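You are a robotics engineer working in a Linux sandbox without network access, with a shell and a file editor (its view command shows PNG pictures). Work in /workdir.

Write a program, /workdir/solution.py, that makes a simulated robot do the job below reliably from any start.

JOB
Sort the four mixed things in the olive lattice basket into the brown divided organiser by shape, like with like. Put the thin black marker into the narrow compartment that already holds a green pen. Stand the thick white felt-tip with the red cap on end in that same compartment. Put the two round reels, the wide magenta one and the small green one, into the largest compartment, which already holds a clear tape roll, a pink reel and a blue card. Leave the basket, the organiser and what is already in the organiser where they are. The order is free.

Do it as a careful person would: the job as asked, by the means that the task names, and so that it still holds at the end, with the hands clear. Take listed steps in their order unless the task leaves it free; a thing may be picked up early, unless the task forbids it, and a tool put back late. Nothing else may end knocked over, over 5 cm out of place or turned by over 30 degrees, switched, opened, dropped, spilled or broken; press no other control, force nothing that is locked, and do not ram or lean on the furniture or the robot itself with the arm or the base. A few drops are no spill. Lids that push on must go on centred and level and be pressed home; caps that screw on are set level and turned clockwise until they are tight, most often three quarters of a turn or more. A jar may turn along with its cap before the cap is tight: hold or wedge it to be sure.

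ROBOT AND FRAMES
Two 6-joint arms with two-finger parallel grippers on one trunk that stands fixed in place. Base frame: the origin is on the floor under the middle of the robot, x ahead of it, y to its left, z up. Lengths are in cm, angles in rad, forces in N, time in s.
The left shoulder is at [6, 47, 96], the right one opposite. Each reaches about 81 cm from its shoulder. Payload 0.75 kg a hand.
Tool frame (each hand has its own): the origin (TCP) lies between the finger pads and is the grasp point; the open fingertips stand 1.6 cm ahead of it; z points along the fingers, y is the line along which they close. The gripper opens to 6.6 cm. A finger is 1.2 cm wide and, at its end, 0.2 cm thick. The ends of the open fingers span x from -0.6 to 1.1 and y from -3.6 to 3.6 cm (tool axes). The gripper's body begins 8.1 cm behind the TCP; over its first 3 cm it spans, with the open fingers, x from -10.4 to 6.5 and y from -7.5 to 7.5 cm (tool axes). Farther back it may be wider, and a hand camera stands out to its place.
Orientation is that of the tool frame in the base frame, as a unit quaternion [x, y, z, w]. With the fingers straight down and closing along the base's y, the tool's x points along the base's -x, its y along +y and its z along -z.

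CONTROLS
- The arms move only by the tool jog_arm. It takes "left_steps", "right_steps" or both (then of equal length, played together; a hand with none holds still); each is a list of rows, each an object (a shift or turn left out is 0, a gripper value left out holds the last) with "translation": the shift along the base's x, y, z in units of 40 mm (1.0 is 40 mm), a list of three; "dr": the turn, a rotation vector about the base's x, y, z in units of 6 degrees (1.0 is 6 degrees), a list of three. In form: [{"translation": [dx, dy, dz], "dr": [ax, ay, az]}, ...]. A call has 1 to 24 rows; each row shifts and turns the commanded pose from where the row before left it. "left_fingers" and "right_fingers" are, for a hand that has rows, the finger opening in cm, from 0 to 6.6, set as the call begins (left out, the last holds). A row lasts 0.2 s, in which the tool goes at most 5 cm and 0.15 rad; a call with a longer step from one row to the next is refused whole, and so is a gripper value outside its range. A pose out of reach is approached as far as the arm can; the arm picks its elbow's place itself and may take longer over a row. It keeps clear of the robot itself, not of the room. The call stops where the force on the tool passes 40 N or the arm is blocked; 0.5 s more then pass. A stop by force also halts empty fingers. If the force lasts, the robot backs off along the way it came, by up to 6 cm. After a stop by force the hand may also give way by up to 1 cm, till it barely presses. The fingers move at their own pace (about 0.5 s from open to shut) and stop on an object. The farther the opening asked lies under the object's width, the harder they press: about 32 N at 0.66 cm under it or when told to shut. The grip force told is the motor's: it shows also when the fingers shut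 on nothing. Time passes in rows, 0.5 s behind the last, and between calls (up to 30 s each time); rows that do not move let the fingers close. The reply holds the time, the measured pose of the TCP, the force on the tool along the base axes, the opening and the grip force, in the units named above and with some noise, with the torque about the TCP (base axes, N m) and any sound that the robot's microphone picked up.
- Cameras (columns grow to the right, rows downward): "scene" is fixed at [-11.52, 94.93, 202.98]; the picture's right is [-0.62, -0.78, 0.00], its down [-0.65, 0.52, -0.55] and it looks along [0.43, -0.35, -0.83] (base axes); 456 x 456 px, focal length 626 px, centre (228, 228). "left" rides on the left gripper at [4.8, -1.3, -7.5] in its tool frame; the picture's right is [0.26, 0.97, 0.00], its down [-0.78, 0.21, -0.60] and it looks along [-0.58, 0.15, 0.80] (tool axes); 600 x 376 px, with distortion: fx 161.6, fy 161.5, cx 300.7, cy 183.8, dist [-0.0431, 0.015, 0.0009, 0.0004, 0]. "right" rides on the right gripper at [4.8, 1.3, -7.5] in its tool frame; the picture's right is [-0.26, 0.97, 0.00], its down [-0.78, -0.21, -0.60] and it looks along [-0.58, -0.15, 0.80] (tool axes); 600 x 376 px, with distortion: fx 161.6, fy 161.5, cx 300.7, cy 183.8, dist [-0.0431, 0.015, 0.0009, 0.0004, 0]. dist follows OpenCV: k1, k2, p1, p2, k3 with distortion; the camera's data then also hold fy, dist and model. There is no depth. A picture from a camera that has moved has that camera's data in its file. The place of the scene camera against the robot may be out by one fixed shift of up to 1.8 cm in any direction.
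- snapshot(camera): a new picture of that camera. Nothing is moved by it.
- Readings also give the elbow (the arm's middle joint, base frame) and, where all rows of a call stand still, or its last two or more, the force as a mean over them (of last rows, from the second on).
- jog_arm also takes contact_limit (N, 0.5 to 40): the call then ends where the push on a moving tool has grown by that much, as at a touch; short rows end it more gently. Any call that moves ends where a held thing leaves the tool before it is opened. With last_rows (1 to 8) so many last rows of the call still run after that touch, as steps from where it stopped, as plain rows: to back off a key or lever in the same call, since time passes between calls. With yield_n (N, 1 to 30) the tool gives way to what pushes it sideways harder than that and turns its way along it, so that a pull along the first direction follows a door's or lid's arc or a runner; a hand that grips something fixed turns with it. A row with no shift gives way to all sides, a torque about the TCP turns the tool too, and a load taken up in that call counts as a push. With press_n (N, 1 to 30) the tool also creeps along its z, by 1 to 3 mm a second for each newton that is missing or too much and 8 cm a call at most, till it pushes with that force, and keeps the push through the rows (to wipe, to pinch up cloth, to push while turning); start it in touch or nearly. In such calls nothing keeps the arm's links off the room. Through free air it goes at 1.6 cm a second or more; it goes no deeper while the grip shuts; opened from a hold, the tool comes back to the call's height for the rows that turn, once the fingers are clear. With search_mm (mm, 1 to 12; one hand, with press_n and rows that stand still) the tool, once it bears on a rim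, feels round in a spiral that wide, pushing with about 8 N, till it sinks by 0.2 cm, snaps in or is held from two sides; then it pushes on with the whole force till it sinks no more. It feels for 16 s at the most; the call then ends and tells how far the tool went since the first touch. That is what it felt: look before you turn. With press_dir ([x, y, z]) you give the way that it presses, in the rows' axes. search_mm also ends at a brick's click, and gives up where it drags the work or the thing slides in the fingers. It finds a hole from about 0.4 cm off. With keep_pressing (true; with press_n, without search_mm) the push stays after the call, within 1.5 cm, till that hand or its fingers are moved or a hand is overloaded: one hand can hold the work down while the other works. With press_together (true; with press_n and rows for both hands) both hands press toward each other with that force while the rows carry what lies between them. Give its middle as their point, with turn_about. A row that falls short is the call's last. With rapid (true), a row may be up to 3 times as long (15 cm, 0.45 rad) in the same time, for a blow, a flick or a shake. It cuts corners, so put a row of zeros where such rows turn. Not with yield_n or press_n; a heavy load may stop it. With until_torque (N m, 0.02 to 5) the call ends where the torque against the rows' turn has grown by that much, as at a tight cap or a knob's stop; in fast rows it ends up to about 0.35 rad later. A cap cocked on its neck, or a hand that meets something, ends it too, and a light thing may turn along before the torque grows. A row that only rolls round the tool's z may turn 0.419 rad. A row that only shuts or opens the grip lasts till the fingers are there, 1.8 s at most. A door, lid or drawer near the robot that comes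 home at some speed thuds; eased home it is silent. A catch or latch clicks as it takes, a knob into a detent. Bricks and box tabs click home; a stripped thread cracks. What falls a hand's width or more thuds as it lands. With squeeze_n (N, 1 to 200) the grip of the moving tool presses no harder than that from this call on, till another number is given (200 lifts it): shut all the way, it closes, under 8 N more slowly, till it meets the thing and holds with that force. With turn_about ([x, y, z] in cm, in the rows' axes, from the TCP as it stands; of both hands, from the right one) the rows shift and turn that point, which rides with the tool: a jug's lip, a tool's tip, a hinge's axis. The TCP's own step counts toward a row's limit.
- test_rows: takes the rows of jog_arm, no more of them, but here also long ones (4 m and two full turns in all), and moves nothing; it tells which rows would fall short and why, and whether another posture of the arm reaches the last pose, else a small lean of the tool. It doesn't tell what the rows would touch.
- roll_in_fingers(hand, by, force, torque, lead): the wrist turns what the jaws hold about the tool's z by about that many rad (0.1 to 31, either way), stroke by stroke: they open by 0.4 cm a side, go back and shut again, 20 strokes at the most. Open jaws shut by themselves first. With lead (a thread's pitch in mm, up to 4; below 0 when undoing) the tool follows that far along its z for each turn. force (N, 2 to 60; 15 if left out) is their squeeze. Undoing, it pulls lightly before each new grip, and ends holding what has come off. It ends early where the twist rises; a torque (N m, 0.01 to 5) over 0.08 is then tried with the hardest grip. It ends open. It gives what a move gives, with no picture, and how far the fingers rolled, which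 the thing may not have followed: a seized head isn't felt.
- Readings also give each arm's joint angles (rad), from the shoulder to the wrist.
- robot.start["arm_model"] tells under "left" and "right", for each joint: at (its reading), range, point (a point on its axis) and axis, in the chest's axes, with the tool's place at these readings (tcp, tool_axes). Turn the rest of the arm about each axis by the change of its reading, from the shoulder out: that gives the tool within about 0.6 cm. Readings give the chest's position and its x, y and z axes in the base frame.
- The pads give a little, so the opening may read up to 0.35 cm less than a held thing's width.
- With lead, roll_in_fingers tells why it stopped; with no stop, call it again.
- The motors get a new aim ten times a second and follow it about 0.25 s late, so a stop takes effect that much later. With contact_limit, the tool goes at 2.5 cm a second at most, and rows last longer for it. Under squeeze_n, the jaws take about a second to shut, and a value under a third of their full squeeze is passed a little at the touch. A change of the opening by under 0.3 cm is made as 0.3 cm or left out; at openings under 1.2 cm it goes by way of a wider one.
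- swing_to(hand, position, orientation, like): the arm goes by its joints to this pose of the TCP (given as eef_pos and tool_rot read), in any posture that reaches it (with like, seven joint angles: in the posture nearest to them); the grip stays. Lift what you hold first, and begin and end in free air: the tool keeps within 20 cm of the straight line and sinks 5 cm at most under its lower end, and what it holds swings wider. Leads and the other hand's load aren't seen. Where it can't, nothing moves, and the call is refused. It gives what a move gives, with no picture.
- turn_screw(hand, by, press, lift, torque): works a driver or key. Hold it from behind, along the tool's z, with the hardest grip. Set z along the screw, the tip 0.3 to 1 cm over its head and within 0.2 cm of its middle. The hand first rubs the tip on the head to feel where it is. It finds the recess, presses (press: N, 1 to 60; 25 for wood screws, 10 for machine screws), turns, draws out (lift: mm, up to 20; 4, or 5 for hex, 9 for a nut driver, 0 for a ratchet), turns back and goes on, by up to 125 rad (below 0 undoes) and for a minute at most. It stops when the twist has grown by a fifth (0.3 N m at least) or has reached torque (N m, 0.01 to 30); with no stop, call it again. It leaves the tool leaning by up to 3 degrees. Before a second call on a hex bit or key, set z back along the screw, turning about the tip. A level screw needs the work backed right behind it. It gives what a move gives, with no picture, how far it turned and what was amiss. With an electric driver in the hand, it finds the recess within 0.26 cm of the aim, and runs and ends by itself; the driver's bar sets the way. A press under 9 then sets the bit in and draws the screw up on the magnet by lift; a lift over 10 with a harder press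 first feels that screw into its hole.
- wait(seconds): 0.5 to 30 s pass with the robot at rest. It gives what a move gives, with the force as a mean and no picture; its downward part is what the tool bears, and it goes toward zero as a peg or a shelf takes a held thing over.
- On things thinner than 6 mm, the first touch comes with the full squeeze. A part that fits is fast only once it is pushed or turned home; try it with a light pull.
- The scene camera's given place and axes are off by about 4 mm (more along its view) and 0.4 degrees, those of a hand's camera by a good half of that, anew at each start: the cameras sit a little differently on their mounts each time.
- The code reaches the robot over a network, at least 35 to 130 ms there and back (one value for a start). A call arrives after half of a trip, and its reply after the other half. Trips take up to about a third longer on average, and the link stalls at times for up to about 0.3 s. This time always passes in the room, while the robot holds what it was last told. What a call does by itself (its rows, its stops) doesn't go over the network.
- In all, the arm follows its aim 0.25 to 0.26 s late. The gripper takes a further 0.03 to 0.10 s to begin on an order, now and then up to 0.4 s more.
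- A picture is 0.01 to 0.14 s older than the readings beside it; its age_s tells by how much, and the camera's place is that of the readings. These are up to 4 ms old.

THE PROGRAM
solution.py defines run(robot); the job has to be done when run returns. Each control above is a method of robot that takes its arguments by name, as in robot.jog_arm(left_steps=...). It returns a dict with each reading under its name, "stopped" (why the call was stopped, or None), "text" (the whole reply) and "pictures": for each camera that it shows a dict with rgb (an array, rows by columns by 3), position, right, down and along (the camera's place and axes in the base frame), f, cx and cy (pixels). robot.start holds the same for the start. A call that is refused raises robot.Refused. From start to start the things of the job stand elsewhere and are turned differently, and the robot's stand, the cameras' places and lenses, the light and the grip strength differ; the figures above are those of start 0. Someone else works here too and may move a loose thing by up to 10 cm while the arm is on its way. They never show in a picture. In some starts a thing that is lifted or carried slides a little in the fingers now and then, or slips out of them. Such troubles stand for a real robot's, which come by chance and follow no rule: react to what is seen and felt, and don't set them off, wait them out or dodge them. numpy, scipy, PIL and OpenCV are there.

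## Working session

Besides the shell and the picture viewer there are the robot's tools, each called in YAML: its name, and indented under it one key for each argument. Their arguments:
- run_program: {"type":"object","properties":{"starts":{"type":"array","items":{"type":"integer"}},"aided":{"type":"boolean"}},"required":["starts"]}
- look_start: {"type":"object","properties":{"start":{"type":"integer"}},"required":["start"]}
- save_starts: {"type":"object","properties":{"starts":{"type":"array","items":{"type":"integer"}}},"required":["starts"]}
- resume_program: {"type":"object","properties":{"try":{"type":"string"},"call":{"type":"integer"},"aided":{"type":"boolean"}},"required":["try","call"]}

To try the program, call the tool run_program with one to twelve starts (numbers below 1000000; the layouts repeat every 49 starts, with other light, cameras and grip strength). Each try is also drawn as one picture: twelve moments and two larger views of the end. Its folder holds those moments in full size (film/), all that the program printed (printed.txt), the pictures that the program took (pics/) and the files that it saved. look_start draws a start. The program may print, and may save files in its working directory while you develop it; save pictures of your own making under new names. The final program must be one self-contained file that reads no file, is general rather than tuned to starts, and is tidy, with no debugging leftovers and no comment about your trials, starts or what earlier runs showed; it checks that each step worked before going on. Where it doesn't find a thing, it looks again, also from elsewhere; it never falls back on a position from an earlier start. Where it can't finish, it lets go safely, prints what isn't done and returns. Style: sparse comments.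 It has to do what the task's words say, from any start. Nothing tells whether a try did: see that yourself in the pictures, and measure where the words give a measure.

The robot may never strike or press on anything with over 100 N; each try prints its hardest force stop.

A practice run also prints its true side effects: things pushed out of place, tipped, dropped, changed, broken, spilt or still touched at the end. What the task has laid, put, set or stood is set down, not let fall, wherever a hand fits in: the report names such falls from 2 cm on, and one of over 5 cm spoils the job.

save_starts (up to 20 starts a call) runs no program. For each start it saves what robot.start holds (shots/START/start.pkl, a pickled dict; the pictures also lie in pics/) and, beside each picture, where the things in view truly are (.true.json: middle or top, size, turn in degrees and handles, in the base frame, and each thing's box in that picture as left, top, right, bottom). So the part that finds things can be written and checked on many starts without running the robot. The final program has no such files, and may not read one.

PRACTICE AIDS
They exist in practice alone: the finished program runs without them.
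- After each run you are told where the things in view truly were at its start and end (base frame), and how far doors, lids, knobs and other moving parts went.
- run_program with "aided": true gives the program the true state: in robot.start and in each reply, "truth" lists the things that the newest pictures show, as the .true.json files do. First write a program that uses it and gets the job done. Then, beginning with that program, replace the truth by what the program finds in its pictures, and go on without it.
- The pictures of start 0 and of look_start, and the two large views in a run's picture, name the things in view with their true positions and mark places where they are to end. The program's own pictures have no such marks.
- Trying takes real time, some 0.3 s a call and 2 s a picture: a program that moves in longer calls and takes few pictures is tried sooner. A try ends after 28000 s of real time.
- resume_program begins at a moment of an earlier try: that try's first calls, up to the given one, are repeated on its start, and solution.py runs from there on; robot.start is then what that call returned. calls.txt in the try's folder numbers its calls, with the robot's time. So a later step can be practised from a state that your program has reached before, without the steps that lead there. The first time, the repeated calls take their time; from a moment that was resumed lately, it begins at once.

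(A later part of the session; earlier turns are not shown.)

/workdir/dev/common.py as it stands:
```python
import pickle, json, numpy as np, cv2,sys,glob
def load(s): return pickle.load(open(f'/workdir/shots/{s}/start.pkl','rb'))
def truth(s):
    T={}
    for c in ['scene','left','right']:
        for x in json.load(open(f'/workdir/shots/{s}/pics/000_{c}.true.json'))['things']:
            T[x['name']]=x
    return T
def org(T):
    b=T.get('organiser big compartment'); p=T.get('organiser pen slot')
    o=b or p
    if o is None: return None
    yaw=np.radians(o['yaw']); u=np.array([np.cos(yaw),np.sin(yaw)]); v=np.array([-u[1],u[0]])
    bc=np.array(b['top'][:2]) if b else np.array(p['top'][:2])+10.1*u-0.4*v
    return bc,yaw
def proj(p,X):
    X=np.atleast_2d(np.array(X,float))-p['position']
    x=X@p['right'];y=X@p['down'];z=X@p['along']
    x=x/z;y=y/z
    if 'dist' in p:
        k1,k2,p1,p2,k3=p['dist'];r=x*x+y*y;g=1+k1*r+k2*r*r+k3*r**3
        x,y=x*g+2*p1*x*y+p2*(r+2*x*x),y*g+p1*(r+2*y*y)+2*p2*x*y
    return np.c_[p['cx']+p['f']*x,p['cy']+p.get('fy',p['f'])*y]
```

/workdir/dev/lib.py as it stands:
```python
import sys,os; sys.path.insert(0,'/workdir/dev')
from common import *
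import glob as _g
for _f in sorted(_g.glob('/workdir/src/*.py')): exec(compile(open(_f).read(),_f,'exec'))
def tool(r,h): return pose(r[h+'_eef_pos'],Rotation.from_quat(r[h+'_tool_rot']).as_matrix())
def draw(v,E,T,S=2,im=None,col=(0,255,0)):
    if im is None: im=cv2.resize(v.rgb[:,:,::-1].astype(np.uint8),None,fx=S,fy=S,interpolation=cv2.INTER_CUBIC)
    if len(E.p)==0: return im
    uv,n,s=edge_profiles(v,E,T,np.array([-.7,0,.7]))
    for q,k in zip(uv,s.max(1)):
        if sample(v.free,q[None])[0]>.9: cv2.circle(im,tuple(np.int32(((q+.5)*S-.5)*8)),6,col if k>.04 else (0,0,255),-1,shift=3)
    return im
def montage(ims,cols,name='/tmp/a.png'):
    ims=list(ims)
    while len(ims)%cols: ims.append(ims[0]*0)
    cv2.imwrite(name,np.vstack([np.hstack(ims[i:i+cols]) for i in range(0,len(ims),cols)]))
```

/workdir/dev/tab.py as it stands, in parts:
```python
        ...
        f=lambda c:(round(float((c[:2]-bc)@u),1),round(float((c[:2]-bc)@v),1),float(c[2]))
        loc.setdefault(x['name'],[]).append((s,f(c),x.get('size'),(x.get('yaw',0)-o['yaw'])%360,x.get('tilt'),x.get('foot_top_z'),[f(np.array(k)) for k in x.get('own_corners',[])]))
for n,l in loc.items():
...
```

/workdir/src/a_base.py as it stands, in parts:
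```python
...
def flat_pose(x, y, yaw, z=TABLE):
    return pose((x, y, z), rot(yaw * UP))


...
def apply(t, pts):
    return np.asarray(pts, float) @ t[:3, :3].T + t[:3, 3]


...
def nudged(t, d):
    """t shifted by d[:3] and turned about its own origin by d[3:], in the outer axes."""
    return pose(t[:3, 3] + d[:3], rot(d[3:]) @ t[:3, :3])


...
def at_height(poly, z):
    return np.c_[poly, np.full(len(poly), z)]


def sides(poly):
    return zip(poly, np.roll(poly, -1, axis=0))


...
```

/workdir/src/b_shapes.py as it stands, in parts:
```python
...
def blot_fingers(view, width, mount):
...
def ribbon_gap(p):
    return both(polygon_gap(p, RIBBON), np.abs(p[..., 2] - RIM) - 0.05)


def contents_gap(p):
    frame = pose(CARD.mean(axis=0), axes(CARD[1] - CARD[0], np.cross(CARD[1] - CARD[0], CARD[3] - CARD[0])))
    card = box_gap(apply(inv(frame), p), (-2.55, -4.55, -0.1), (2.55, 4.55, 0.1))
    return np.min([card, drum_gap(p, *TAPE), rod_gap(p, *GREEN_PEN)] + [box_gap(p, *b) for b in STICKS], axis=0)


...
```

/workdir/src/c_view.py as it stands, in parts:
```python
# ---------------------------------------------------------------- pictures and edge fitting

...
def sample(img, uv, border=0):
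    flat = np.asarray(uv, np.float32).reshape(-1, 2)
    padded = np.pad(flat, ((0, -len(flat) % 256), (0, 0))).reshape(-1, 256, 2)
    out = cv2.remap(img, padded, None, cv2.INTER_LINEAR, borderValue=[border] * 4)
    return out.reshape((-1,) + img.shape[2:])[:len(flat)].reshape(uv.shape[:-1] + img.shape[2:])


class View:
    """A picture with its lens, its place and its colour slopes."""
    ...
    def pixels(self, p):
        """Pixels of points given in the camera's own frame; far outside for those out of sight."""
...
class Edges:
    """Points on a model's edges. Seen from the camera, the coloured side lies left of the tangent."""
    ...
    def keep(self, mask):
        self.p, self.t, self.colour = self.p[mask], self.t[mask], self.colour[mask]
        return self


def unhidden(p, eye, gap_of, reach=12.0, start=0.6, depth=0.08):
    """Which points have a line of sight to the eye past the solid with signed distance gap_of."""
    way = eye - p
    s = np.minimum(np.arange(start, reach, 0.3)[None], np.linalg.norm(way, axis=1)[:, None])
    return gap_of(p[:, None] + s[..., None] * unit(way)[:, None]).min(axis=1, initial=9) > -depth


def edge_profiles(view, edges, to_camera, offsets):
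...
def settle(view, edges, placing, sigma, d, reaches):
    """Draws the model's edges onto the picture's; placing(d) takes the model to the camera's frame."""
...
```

View /tmp/a.png

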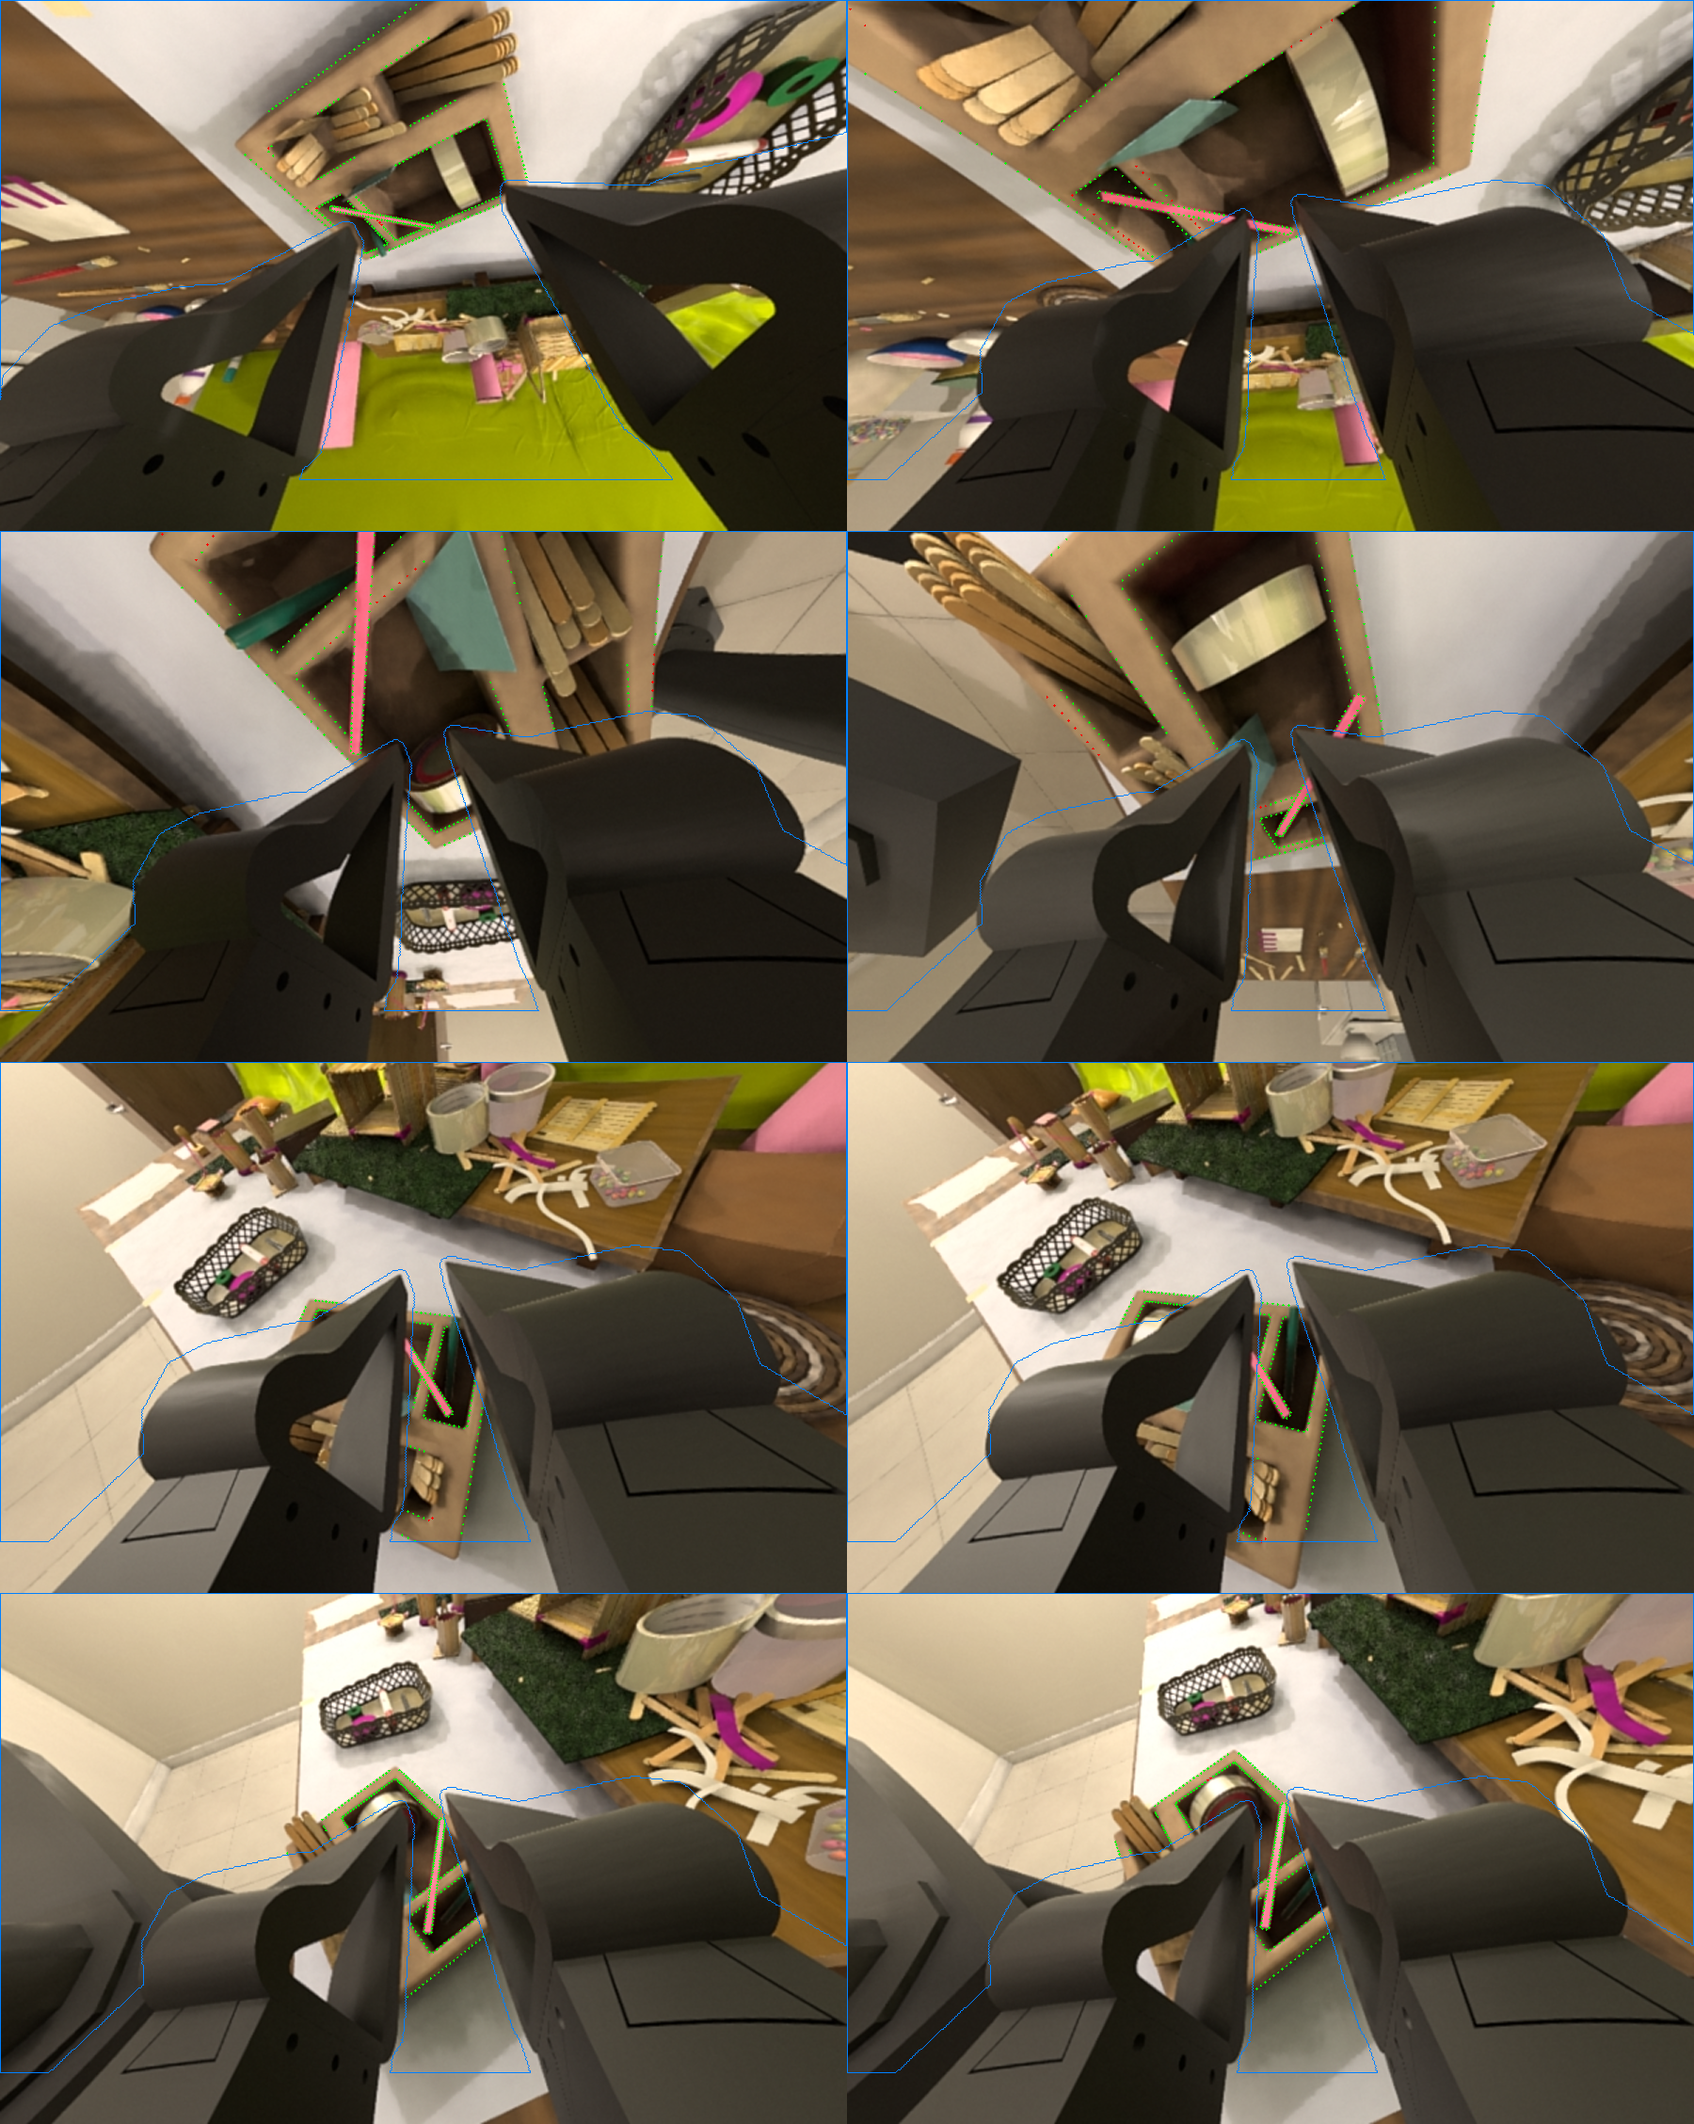

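```bash
cd /workdir; cat > dev/ba_org.py <<'E'
exec(open('/workdir/dev/lib.py').read())
from scipy.linalg import block_diag
# true contents in the local frame
rb=[];cd=[];gp=[];tp=[]
for s in range(49):
    T=truth(s);o=org(T)
    if o is None: continue
    I=inv(flat_pose(*o[0],o[1]))
    if 'pink ribbon' in T: rb.append(apply(I,T['pink ribbon']['own_corners']))
    if 'blue card sheet' in T: cd.append(apply(I,T['blue card sheet']['own_corners']))
    if 'green pen' in T: gp.append(np.r_[apply(I,T['green pen']['centre']),(T['green pen']['yaw']-np.degrees(o[1]))%180])
    if 'narrow tape roll' in T: tp.append(np.r_[apply(I,T['narrow tape roll']['centre']),(T['narrow tape roll']['yaw']-np.degrees(o[1]))%180])
for a in (rb,cd,gp,tp): print(np.mean(a,0).round(2).tolist(),np.std(a,0).max().round(2))
RIBBON=np.mean(rb,0)[[1,2,3,0],:2]
P=np.concatenate([SLOT,LARGE,*STICK_BINS,OUTER,OUTER,RIBBON]).ravel();P0=P.copy()
def model(P,eye):
    Q=P.reshape(-1,4,2);E=Edges();ids=[]
    def seg(a,b,c,n,i,trim=0.):
        E.add(a+(trim+(1-2*trim)*(np.arange(n)[:,None]+.5)/n)*(b-a),b-a,c);ids.extend([i]*n)
    for k in range(4):
        for j,(a,b) in enumerate(sides(at_height(Q[k],RIM))): seg(b,a,BRIGHT,int(np.linalg.norm(P0.reshape(-1,4,2)[k,j]-P0.reshape(-1,4,2)[k,(j+1)%4])/.4),k*4+j,.04)
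    for j,(a,b) in enumerate(sides(at_height(Q[6],RIM+.03))): seg(a,b,PINK,[36,2,36,2][j],24+j)
    for j,(a,b) in enumerate(sides(OUTER)):
        front=np.cross(np.r_[b-a,0],UP)@(eye-np.r_[a,0])>0
        q=at_height(Q[5],.2) if front else at_height(Q[4],RIM-.2)
        seg(q[j],q[(j+1)%4],BROWN,36,(20 if front else 16)+j,.06)
    return E,np.array(ids)
V=[]
for s,i,tag,h,r,p,M,O,d,k,c in pickle.load(open('/tmp/orgfits.pkl','rb')):
    if tag=='up':continue
    v=View(p);blot_fingers(v,r[h+'_gripper_width'],M);H=tool(r,h)
    V.append([v,(lambda H,M,O:lambda d:inv(nudged(H,d)@M)@O)(H,M,O),np.array([.6]*3+[.06]*3),d])
for s in range(49):
    o=org(truth(s))
    if o is None: continue
    O=flat_pose(*o[0],o[1]);v=View(load(s)['pictures']['scene']);pl=(lambda v,O:lambda d:inv(nudged(v.place,d))@O)(v,O);sg=np.array([.8]*3+[.005]*3)
    d,k,c=fit(v,organiser_edges,pl,sg,12,5)
    if k>.7:V.append([v,pl,sg,d])
print(len(V))
for it in range(5):
    A=np.eye(len(P))/.5**2;b=-(P-P0)/.5**2;res={}
    for X in V:
        v,pl,sg,d=X;eye=inv(pl(d))[:3,3];E,ids=model(P,eye)
        ok=(sample(v.free,v.pixels(apply(pl(d),E.p)))>.99)&unhidden(E.p,eye,lambda p:contents_gap(p)-.2,start=0.)&((ribbon_gap(E.p)>.25)|(ids>=24))
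        E.keep(ok);ids=ids[ok]
        d,_=settle(v,E,pl,sg,d,(2,1.5,1));X[3]=d
        off=np.arange(-5,5.1,.25);uv,n,S=edge_profiles(v,E,pl(d),off);k=(S*np.exp(-.5*(off/4)**2)).argmax(1);k=np.clip(k,2,len(off)-3)
        for _ in range(4):k=np.clip(k+np.argmax(np.stack([S[np.arange(len(k)),k+j] for j in (-1,0,1)]),0)-1,2,len(off)-3)
        m=off[k];st=S[np.arange(len(k)),k]
        f=lambda P_,d_:((v.pixels(apply(pl(d_),model(P_,eye)[0].p[ok]))-uv)*n).sum(1)/1e-3
        Jp=np.stack([f(P+1e-3*e,d) for e in np.eye(len(P))],1);Jd=np.stack([f(P,d+1e-3*e) for e in np.eye(6)],1)
        w=np.clip((st-.02)/.06,0,1)/(1+(m/(2 if it<2 else 1))**2)
        Hd=np.linalg.inv(Jd.T@(Jd*w[:,None])+np.diag(sg**-2.));C=Jp.T@(Jd*w[:,None])
        A+=Jp.T@(Jp*w[:,None])-C@Hd@C.T;b+=Jp.T@(w*m)-C@Hd@(Jd.T@(w*m)-d/sg**2)
        for i,x,y in zip(ids,m,st):
            if y>.04:res.setdefault(i,[]).append(x)
    # gauge: ribbon centre line
    for g in (np.array([1,0,0,0,0,0,1,0]),np.array([0,1,0,0,0,0,0,1]),np.array([0,0,1,0,1,0,0,0]),np.array([0,0,0,1,0,1,0,0])):
        G=np.r_[np.zeros(48),g/2];A+=np.outer(G,G)/.015**2;b-=G*(G@(P-P0))/.015**2
    P=P+np.linalg.solve(A,b)
for q in P.reshape(-1,4,2): print([tuple(float(x) for x in a) for a in q.round(2)])
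print({int(i):(len(r),round(float(np.median(np.abs(r))),2)) for i,r in sorted(res.items())})
E
time python3 dev/ba_org.py
```

```text
[[-9.93, 4.17, 6.6], [-10.37, 3.75, 6.6], [-2.33, -4.83, 6.6], [-1.89, -4.42, 6.6]] 0.07
[[-6.99, 2.65, 0.6], [-1.99, 2.22, 0.6], [-1.72, 4.96, 9.18], [-6.71, 5.11, 9.28]] 0.08
[-9.34, -1.12, 4.3, 87.05] 0.22
[3.03, -0.18, 4.6, 90.0] 0.05
87
[(-12.16, -3.8), (-8.44, -3.99), (-8.0, 4.68), (-11.61, 4.84)]
[(-7.27, -4.01), (6.97, -4.5), (7.01, 3.87), (-6.88, 4.65)]
[(-10.45, 7.27), (-0.09, 6.71), (0.11, 10.8), (-9.8, 11.37)]
[(0.51, 6.63), (7.91, 6.19), (7.91, 10.23), (0.71, 10.64)]
[(-13.32, -5.12), (9.07, -5.84), (9.14, 11.56), (-12.18, 13.07)]
[(-13.23, -5.0), (8.99, -5.77), (9.01, 11.43), (-12.11, 12.95)]
[(-10.45, 3.71), (-2.38, -4.87), (-1.81, -4.41), (-9.89, 4.24)]
{0: (373, 0.25), 1: (1235, 0.25), 2: (585, 0.25), 3: (1528, 0.25), 4: (1978, 0.25), 5: (1332, 0.25), 6: (1635, 0.25), 7: (1127, 0.25), 8: (686, 0.25), 10: (541, 0.25), 11: (78, 0.25), 12: (675, 0.25), 14: (684, 0.25), 16: (1292, 0.25), 17: (1352, 0.25), 18: (1093, 0.25), 19: (1240, 0.25), 20: (967, 0.25), 21: (434, 0.25), 22: (800, 0.25), 23: (1129, 0.25), 24: (2587, 0.25), 25: (130, 0.5), 26: (2562, 0.25), 27: (134, 0.25)}
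real	0m49.059s
user	1m11.012s
sys	0m0.738s
```

```bash
cd /workdir && ls -la . src dev runs && cat src/a_base.py
```

```text
.:
total 44
drwxr-xr-x  8 agent agent 4096 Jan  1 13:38 .
drwxr-xr-x 22 root  root  4096 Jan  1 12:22 ..
drwxr-xr-x  2 agent agent 4096 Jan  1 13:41 dev
drwxr-xr-x  2 agent agent 4096 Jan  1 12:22 pics
drwxr-xr-x  7 agent agent 4096 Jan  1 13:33 runs
drwxr-xr-x 51 agent agent 4096 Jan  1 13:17 shots
-rw-r--r--  1 agent agent 4399 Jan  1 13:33 solution.py
drwxr-xr-x  2 agent agent 4096 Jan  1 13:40 src
drwxr-xr-x  3 agent agent 4096 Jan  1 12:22 start0

dev:
total 28
drwxr-xr-x 2 agent agent 4096 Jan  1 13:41 .
drwxr-xr-x 8 agent agent 4096 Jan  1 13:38 ..
-rw-r--r-- 1 agent agent 3831 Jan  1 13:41 ba_org.py
-rw-r--r-- 1 agent agent  977 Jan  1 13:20 common.py
-rw-r--r-- 1 agent agent 1464 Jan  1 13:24 kin.py
-rw-r--r-- 1 agent agent  882 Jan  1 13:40 lib.py
-rw-r--r-- 1 agent agent 1590 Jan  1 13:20 tab.py

runs:
total 28
drwxr-xr-x 7 agent agent 4096 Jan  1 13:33 .
drwxr-xr-x 8 agent agent 4096 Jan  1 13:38 ..
drwxr-xr-x 4 agent agent 4096 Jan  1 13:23 004_start3
drwxr-xr-x 4 agent agent 4096 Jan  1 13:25 005_start3
drwxr-xr-x 4 agent agent 4096 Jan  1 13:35 006_start0
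drwxr-xr-x 4 agent agent 4096 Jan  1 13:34 006_start7
drwxr-xr-x 4 agent agent 4096 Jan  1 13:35 006_start8

src:
total 28
drwxr-xr-x 2 agent agent 4096 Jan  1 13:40 .
drwxr-xr-x 8 agent agent 4096 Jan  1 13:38 ..
-rw-r--r-- 1 agent agent 2887 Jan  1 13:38 a_base.py
-rw-r--r-- 1 agent agent 5871 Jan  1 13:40 b_shapes.py
-rw-r--r-- 1 agent agent 7336 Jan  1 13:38 c_view.py
import itertools

import cv2
import numpy as np
from scipy.ndimage import map_coordinates
from scipy.spatial.transform import Rotation

UP = np.array([0.0, 0.0, 1.0])
TABLE = 76.0


# ---------------------------------------------------------------- geometry

def unit(v):
    v = np.asarray(v, float)
    return v / np.maximum(np.linalg.norm(v, axis=-1, keepdims=True), 1e-9)


def rot(v):
    return cv2.Rodrigues(np.asarray(v, float))[0]


def rotvec(r):
    return Rotation.from_matrix(r).as_rotvec()


def pose(p=(0, 0, 0), r=None):
    t = np.eye(4)
    t[:3, 3] = p
    if r is not None:
        t[:3, :3] = r
    return t


def flat_pose(x, y, yaw, z=TABLE):
    return pose((x, y, z), rot(yaw * UP))


def inv(t):
    return pose(-t[:3, :3].T @ t[:3, 3], t[:3, :3].T)


def apply(t, pts):
    return np.asarray(pts, float) @ t[:3, :3].T + t[:3, 3]


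def shifted(t, d):
    return pose(t[:3, 3] + d, t[:3, :3])


def nudged(t, d):
    """t shifted by d[:3] and turned about its own origin by d[3:], in the outer axes."""
    return pose(t[:3, 3] + d[:3], rot(d[3:]) @ t[:3, :3])


def gap(a, b):
    """The d with nudged(a, d) == b."""
    return np.r_[b[:3, 3] - a[:3, 3], rotvec(b[:3, :3] @ a[:3, :3].T)]


def axes(x, z):
    z = unit(z)
    x = unit(x - z * np.dot(x, z))
    return np.c_[x, np.cross(z, x), z]


def heading(a):
    return np.array([np.cos(a), np.sin(a), 0.0])


def line(a, b, step):
    a, b = np.asarray(a, float), np.asarray(b, float)
    n = max(1, int(round(np.linalg.norm(b - a) / step)))
    return a + (np.arange(n)[:, None] + 0.5) / n * (b - a)


def ring(radius, z, n=48):
    a = np.arange(n) * 2 * np.pi / n
    return np.c_[radius * np.cos(a), radius * np.sin(a), np.full(n, z)]


def at_height(poly, z):
    return np.c_[poly, np.full(len(poly), z)]


def sides(poly):
    return zip(poly, np.roll(poly, -1, axis=0))


def both(a, b):
    """Signed distance to the common part of two shapes that meet at a right angle."""
    return np.hypot(np.maximum(a, 0), np.maximum(b, 0)) + np.minimum(np.maximum(a, b), 0)


def span(x, lo, hi):
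    return np.maximum(lo - x, x - hi)


def polygon_gap(p, poly):
    """Signed distance to a convex anticlockwise polygon."""
    d = [(p[..., :2] - a) @ unit([b[1] - a[1], a[0] - b[0]]) for a, b in sides(np.asarray(poly, float))]
    return np.max(d, axis=0)


def box_gap(p, lo, hi):
    d = span(p, np.array(lo), np.array(hi))
    return both(both(d[..., 0], d[..., 1]), d[..., 2])


def rod_gap(p, a, b, radius):
    a, b = np.asarray(a, float), np.asarray(b, float)
    s = np.clip((p - a) @ (b - a) / np.dot(b - a, b - a), 0, 1)
    return np.linalg.norm(p - a - s[..., None] * (b - a), axis=-1) - radius


def drum_gap(p, middle, axis, radius, length):
    h = (p - middle) @ axis
    r = np.linalg.norm(p - middle - h[..., None] * axis, axis=-1)
    return both(r - radius, np.abs(h) - length / 2)
```

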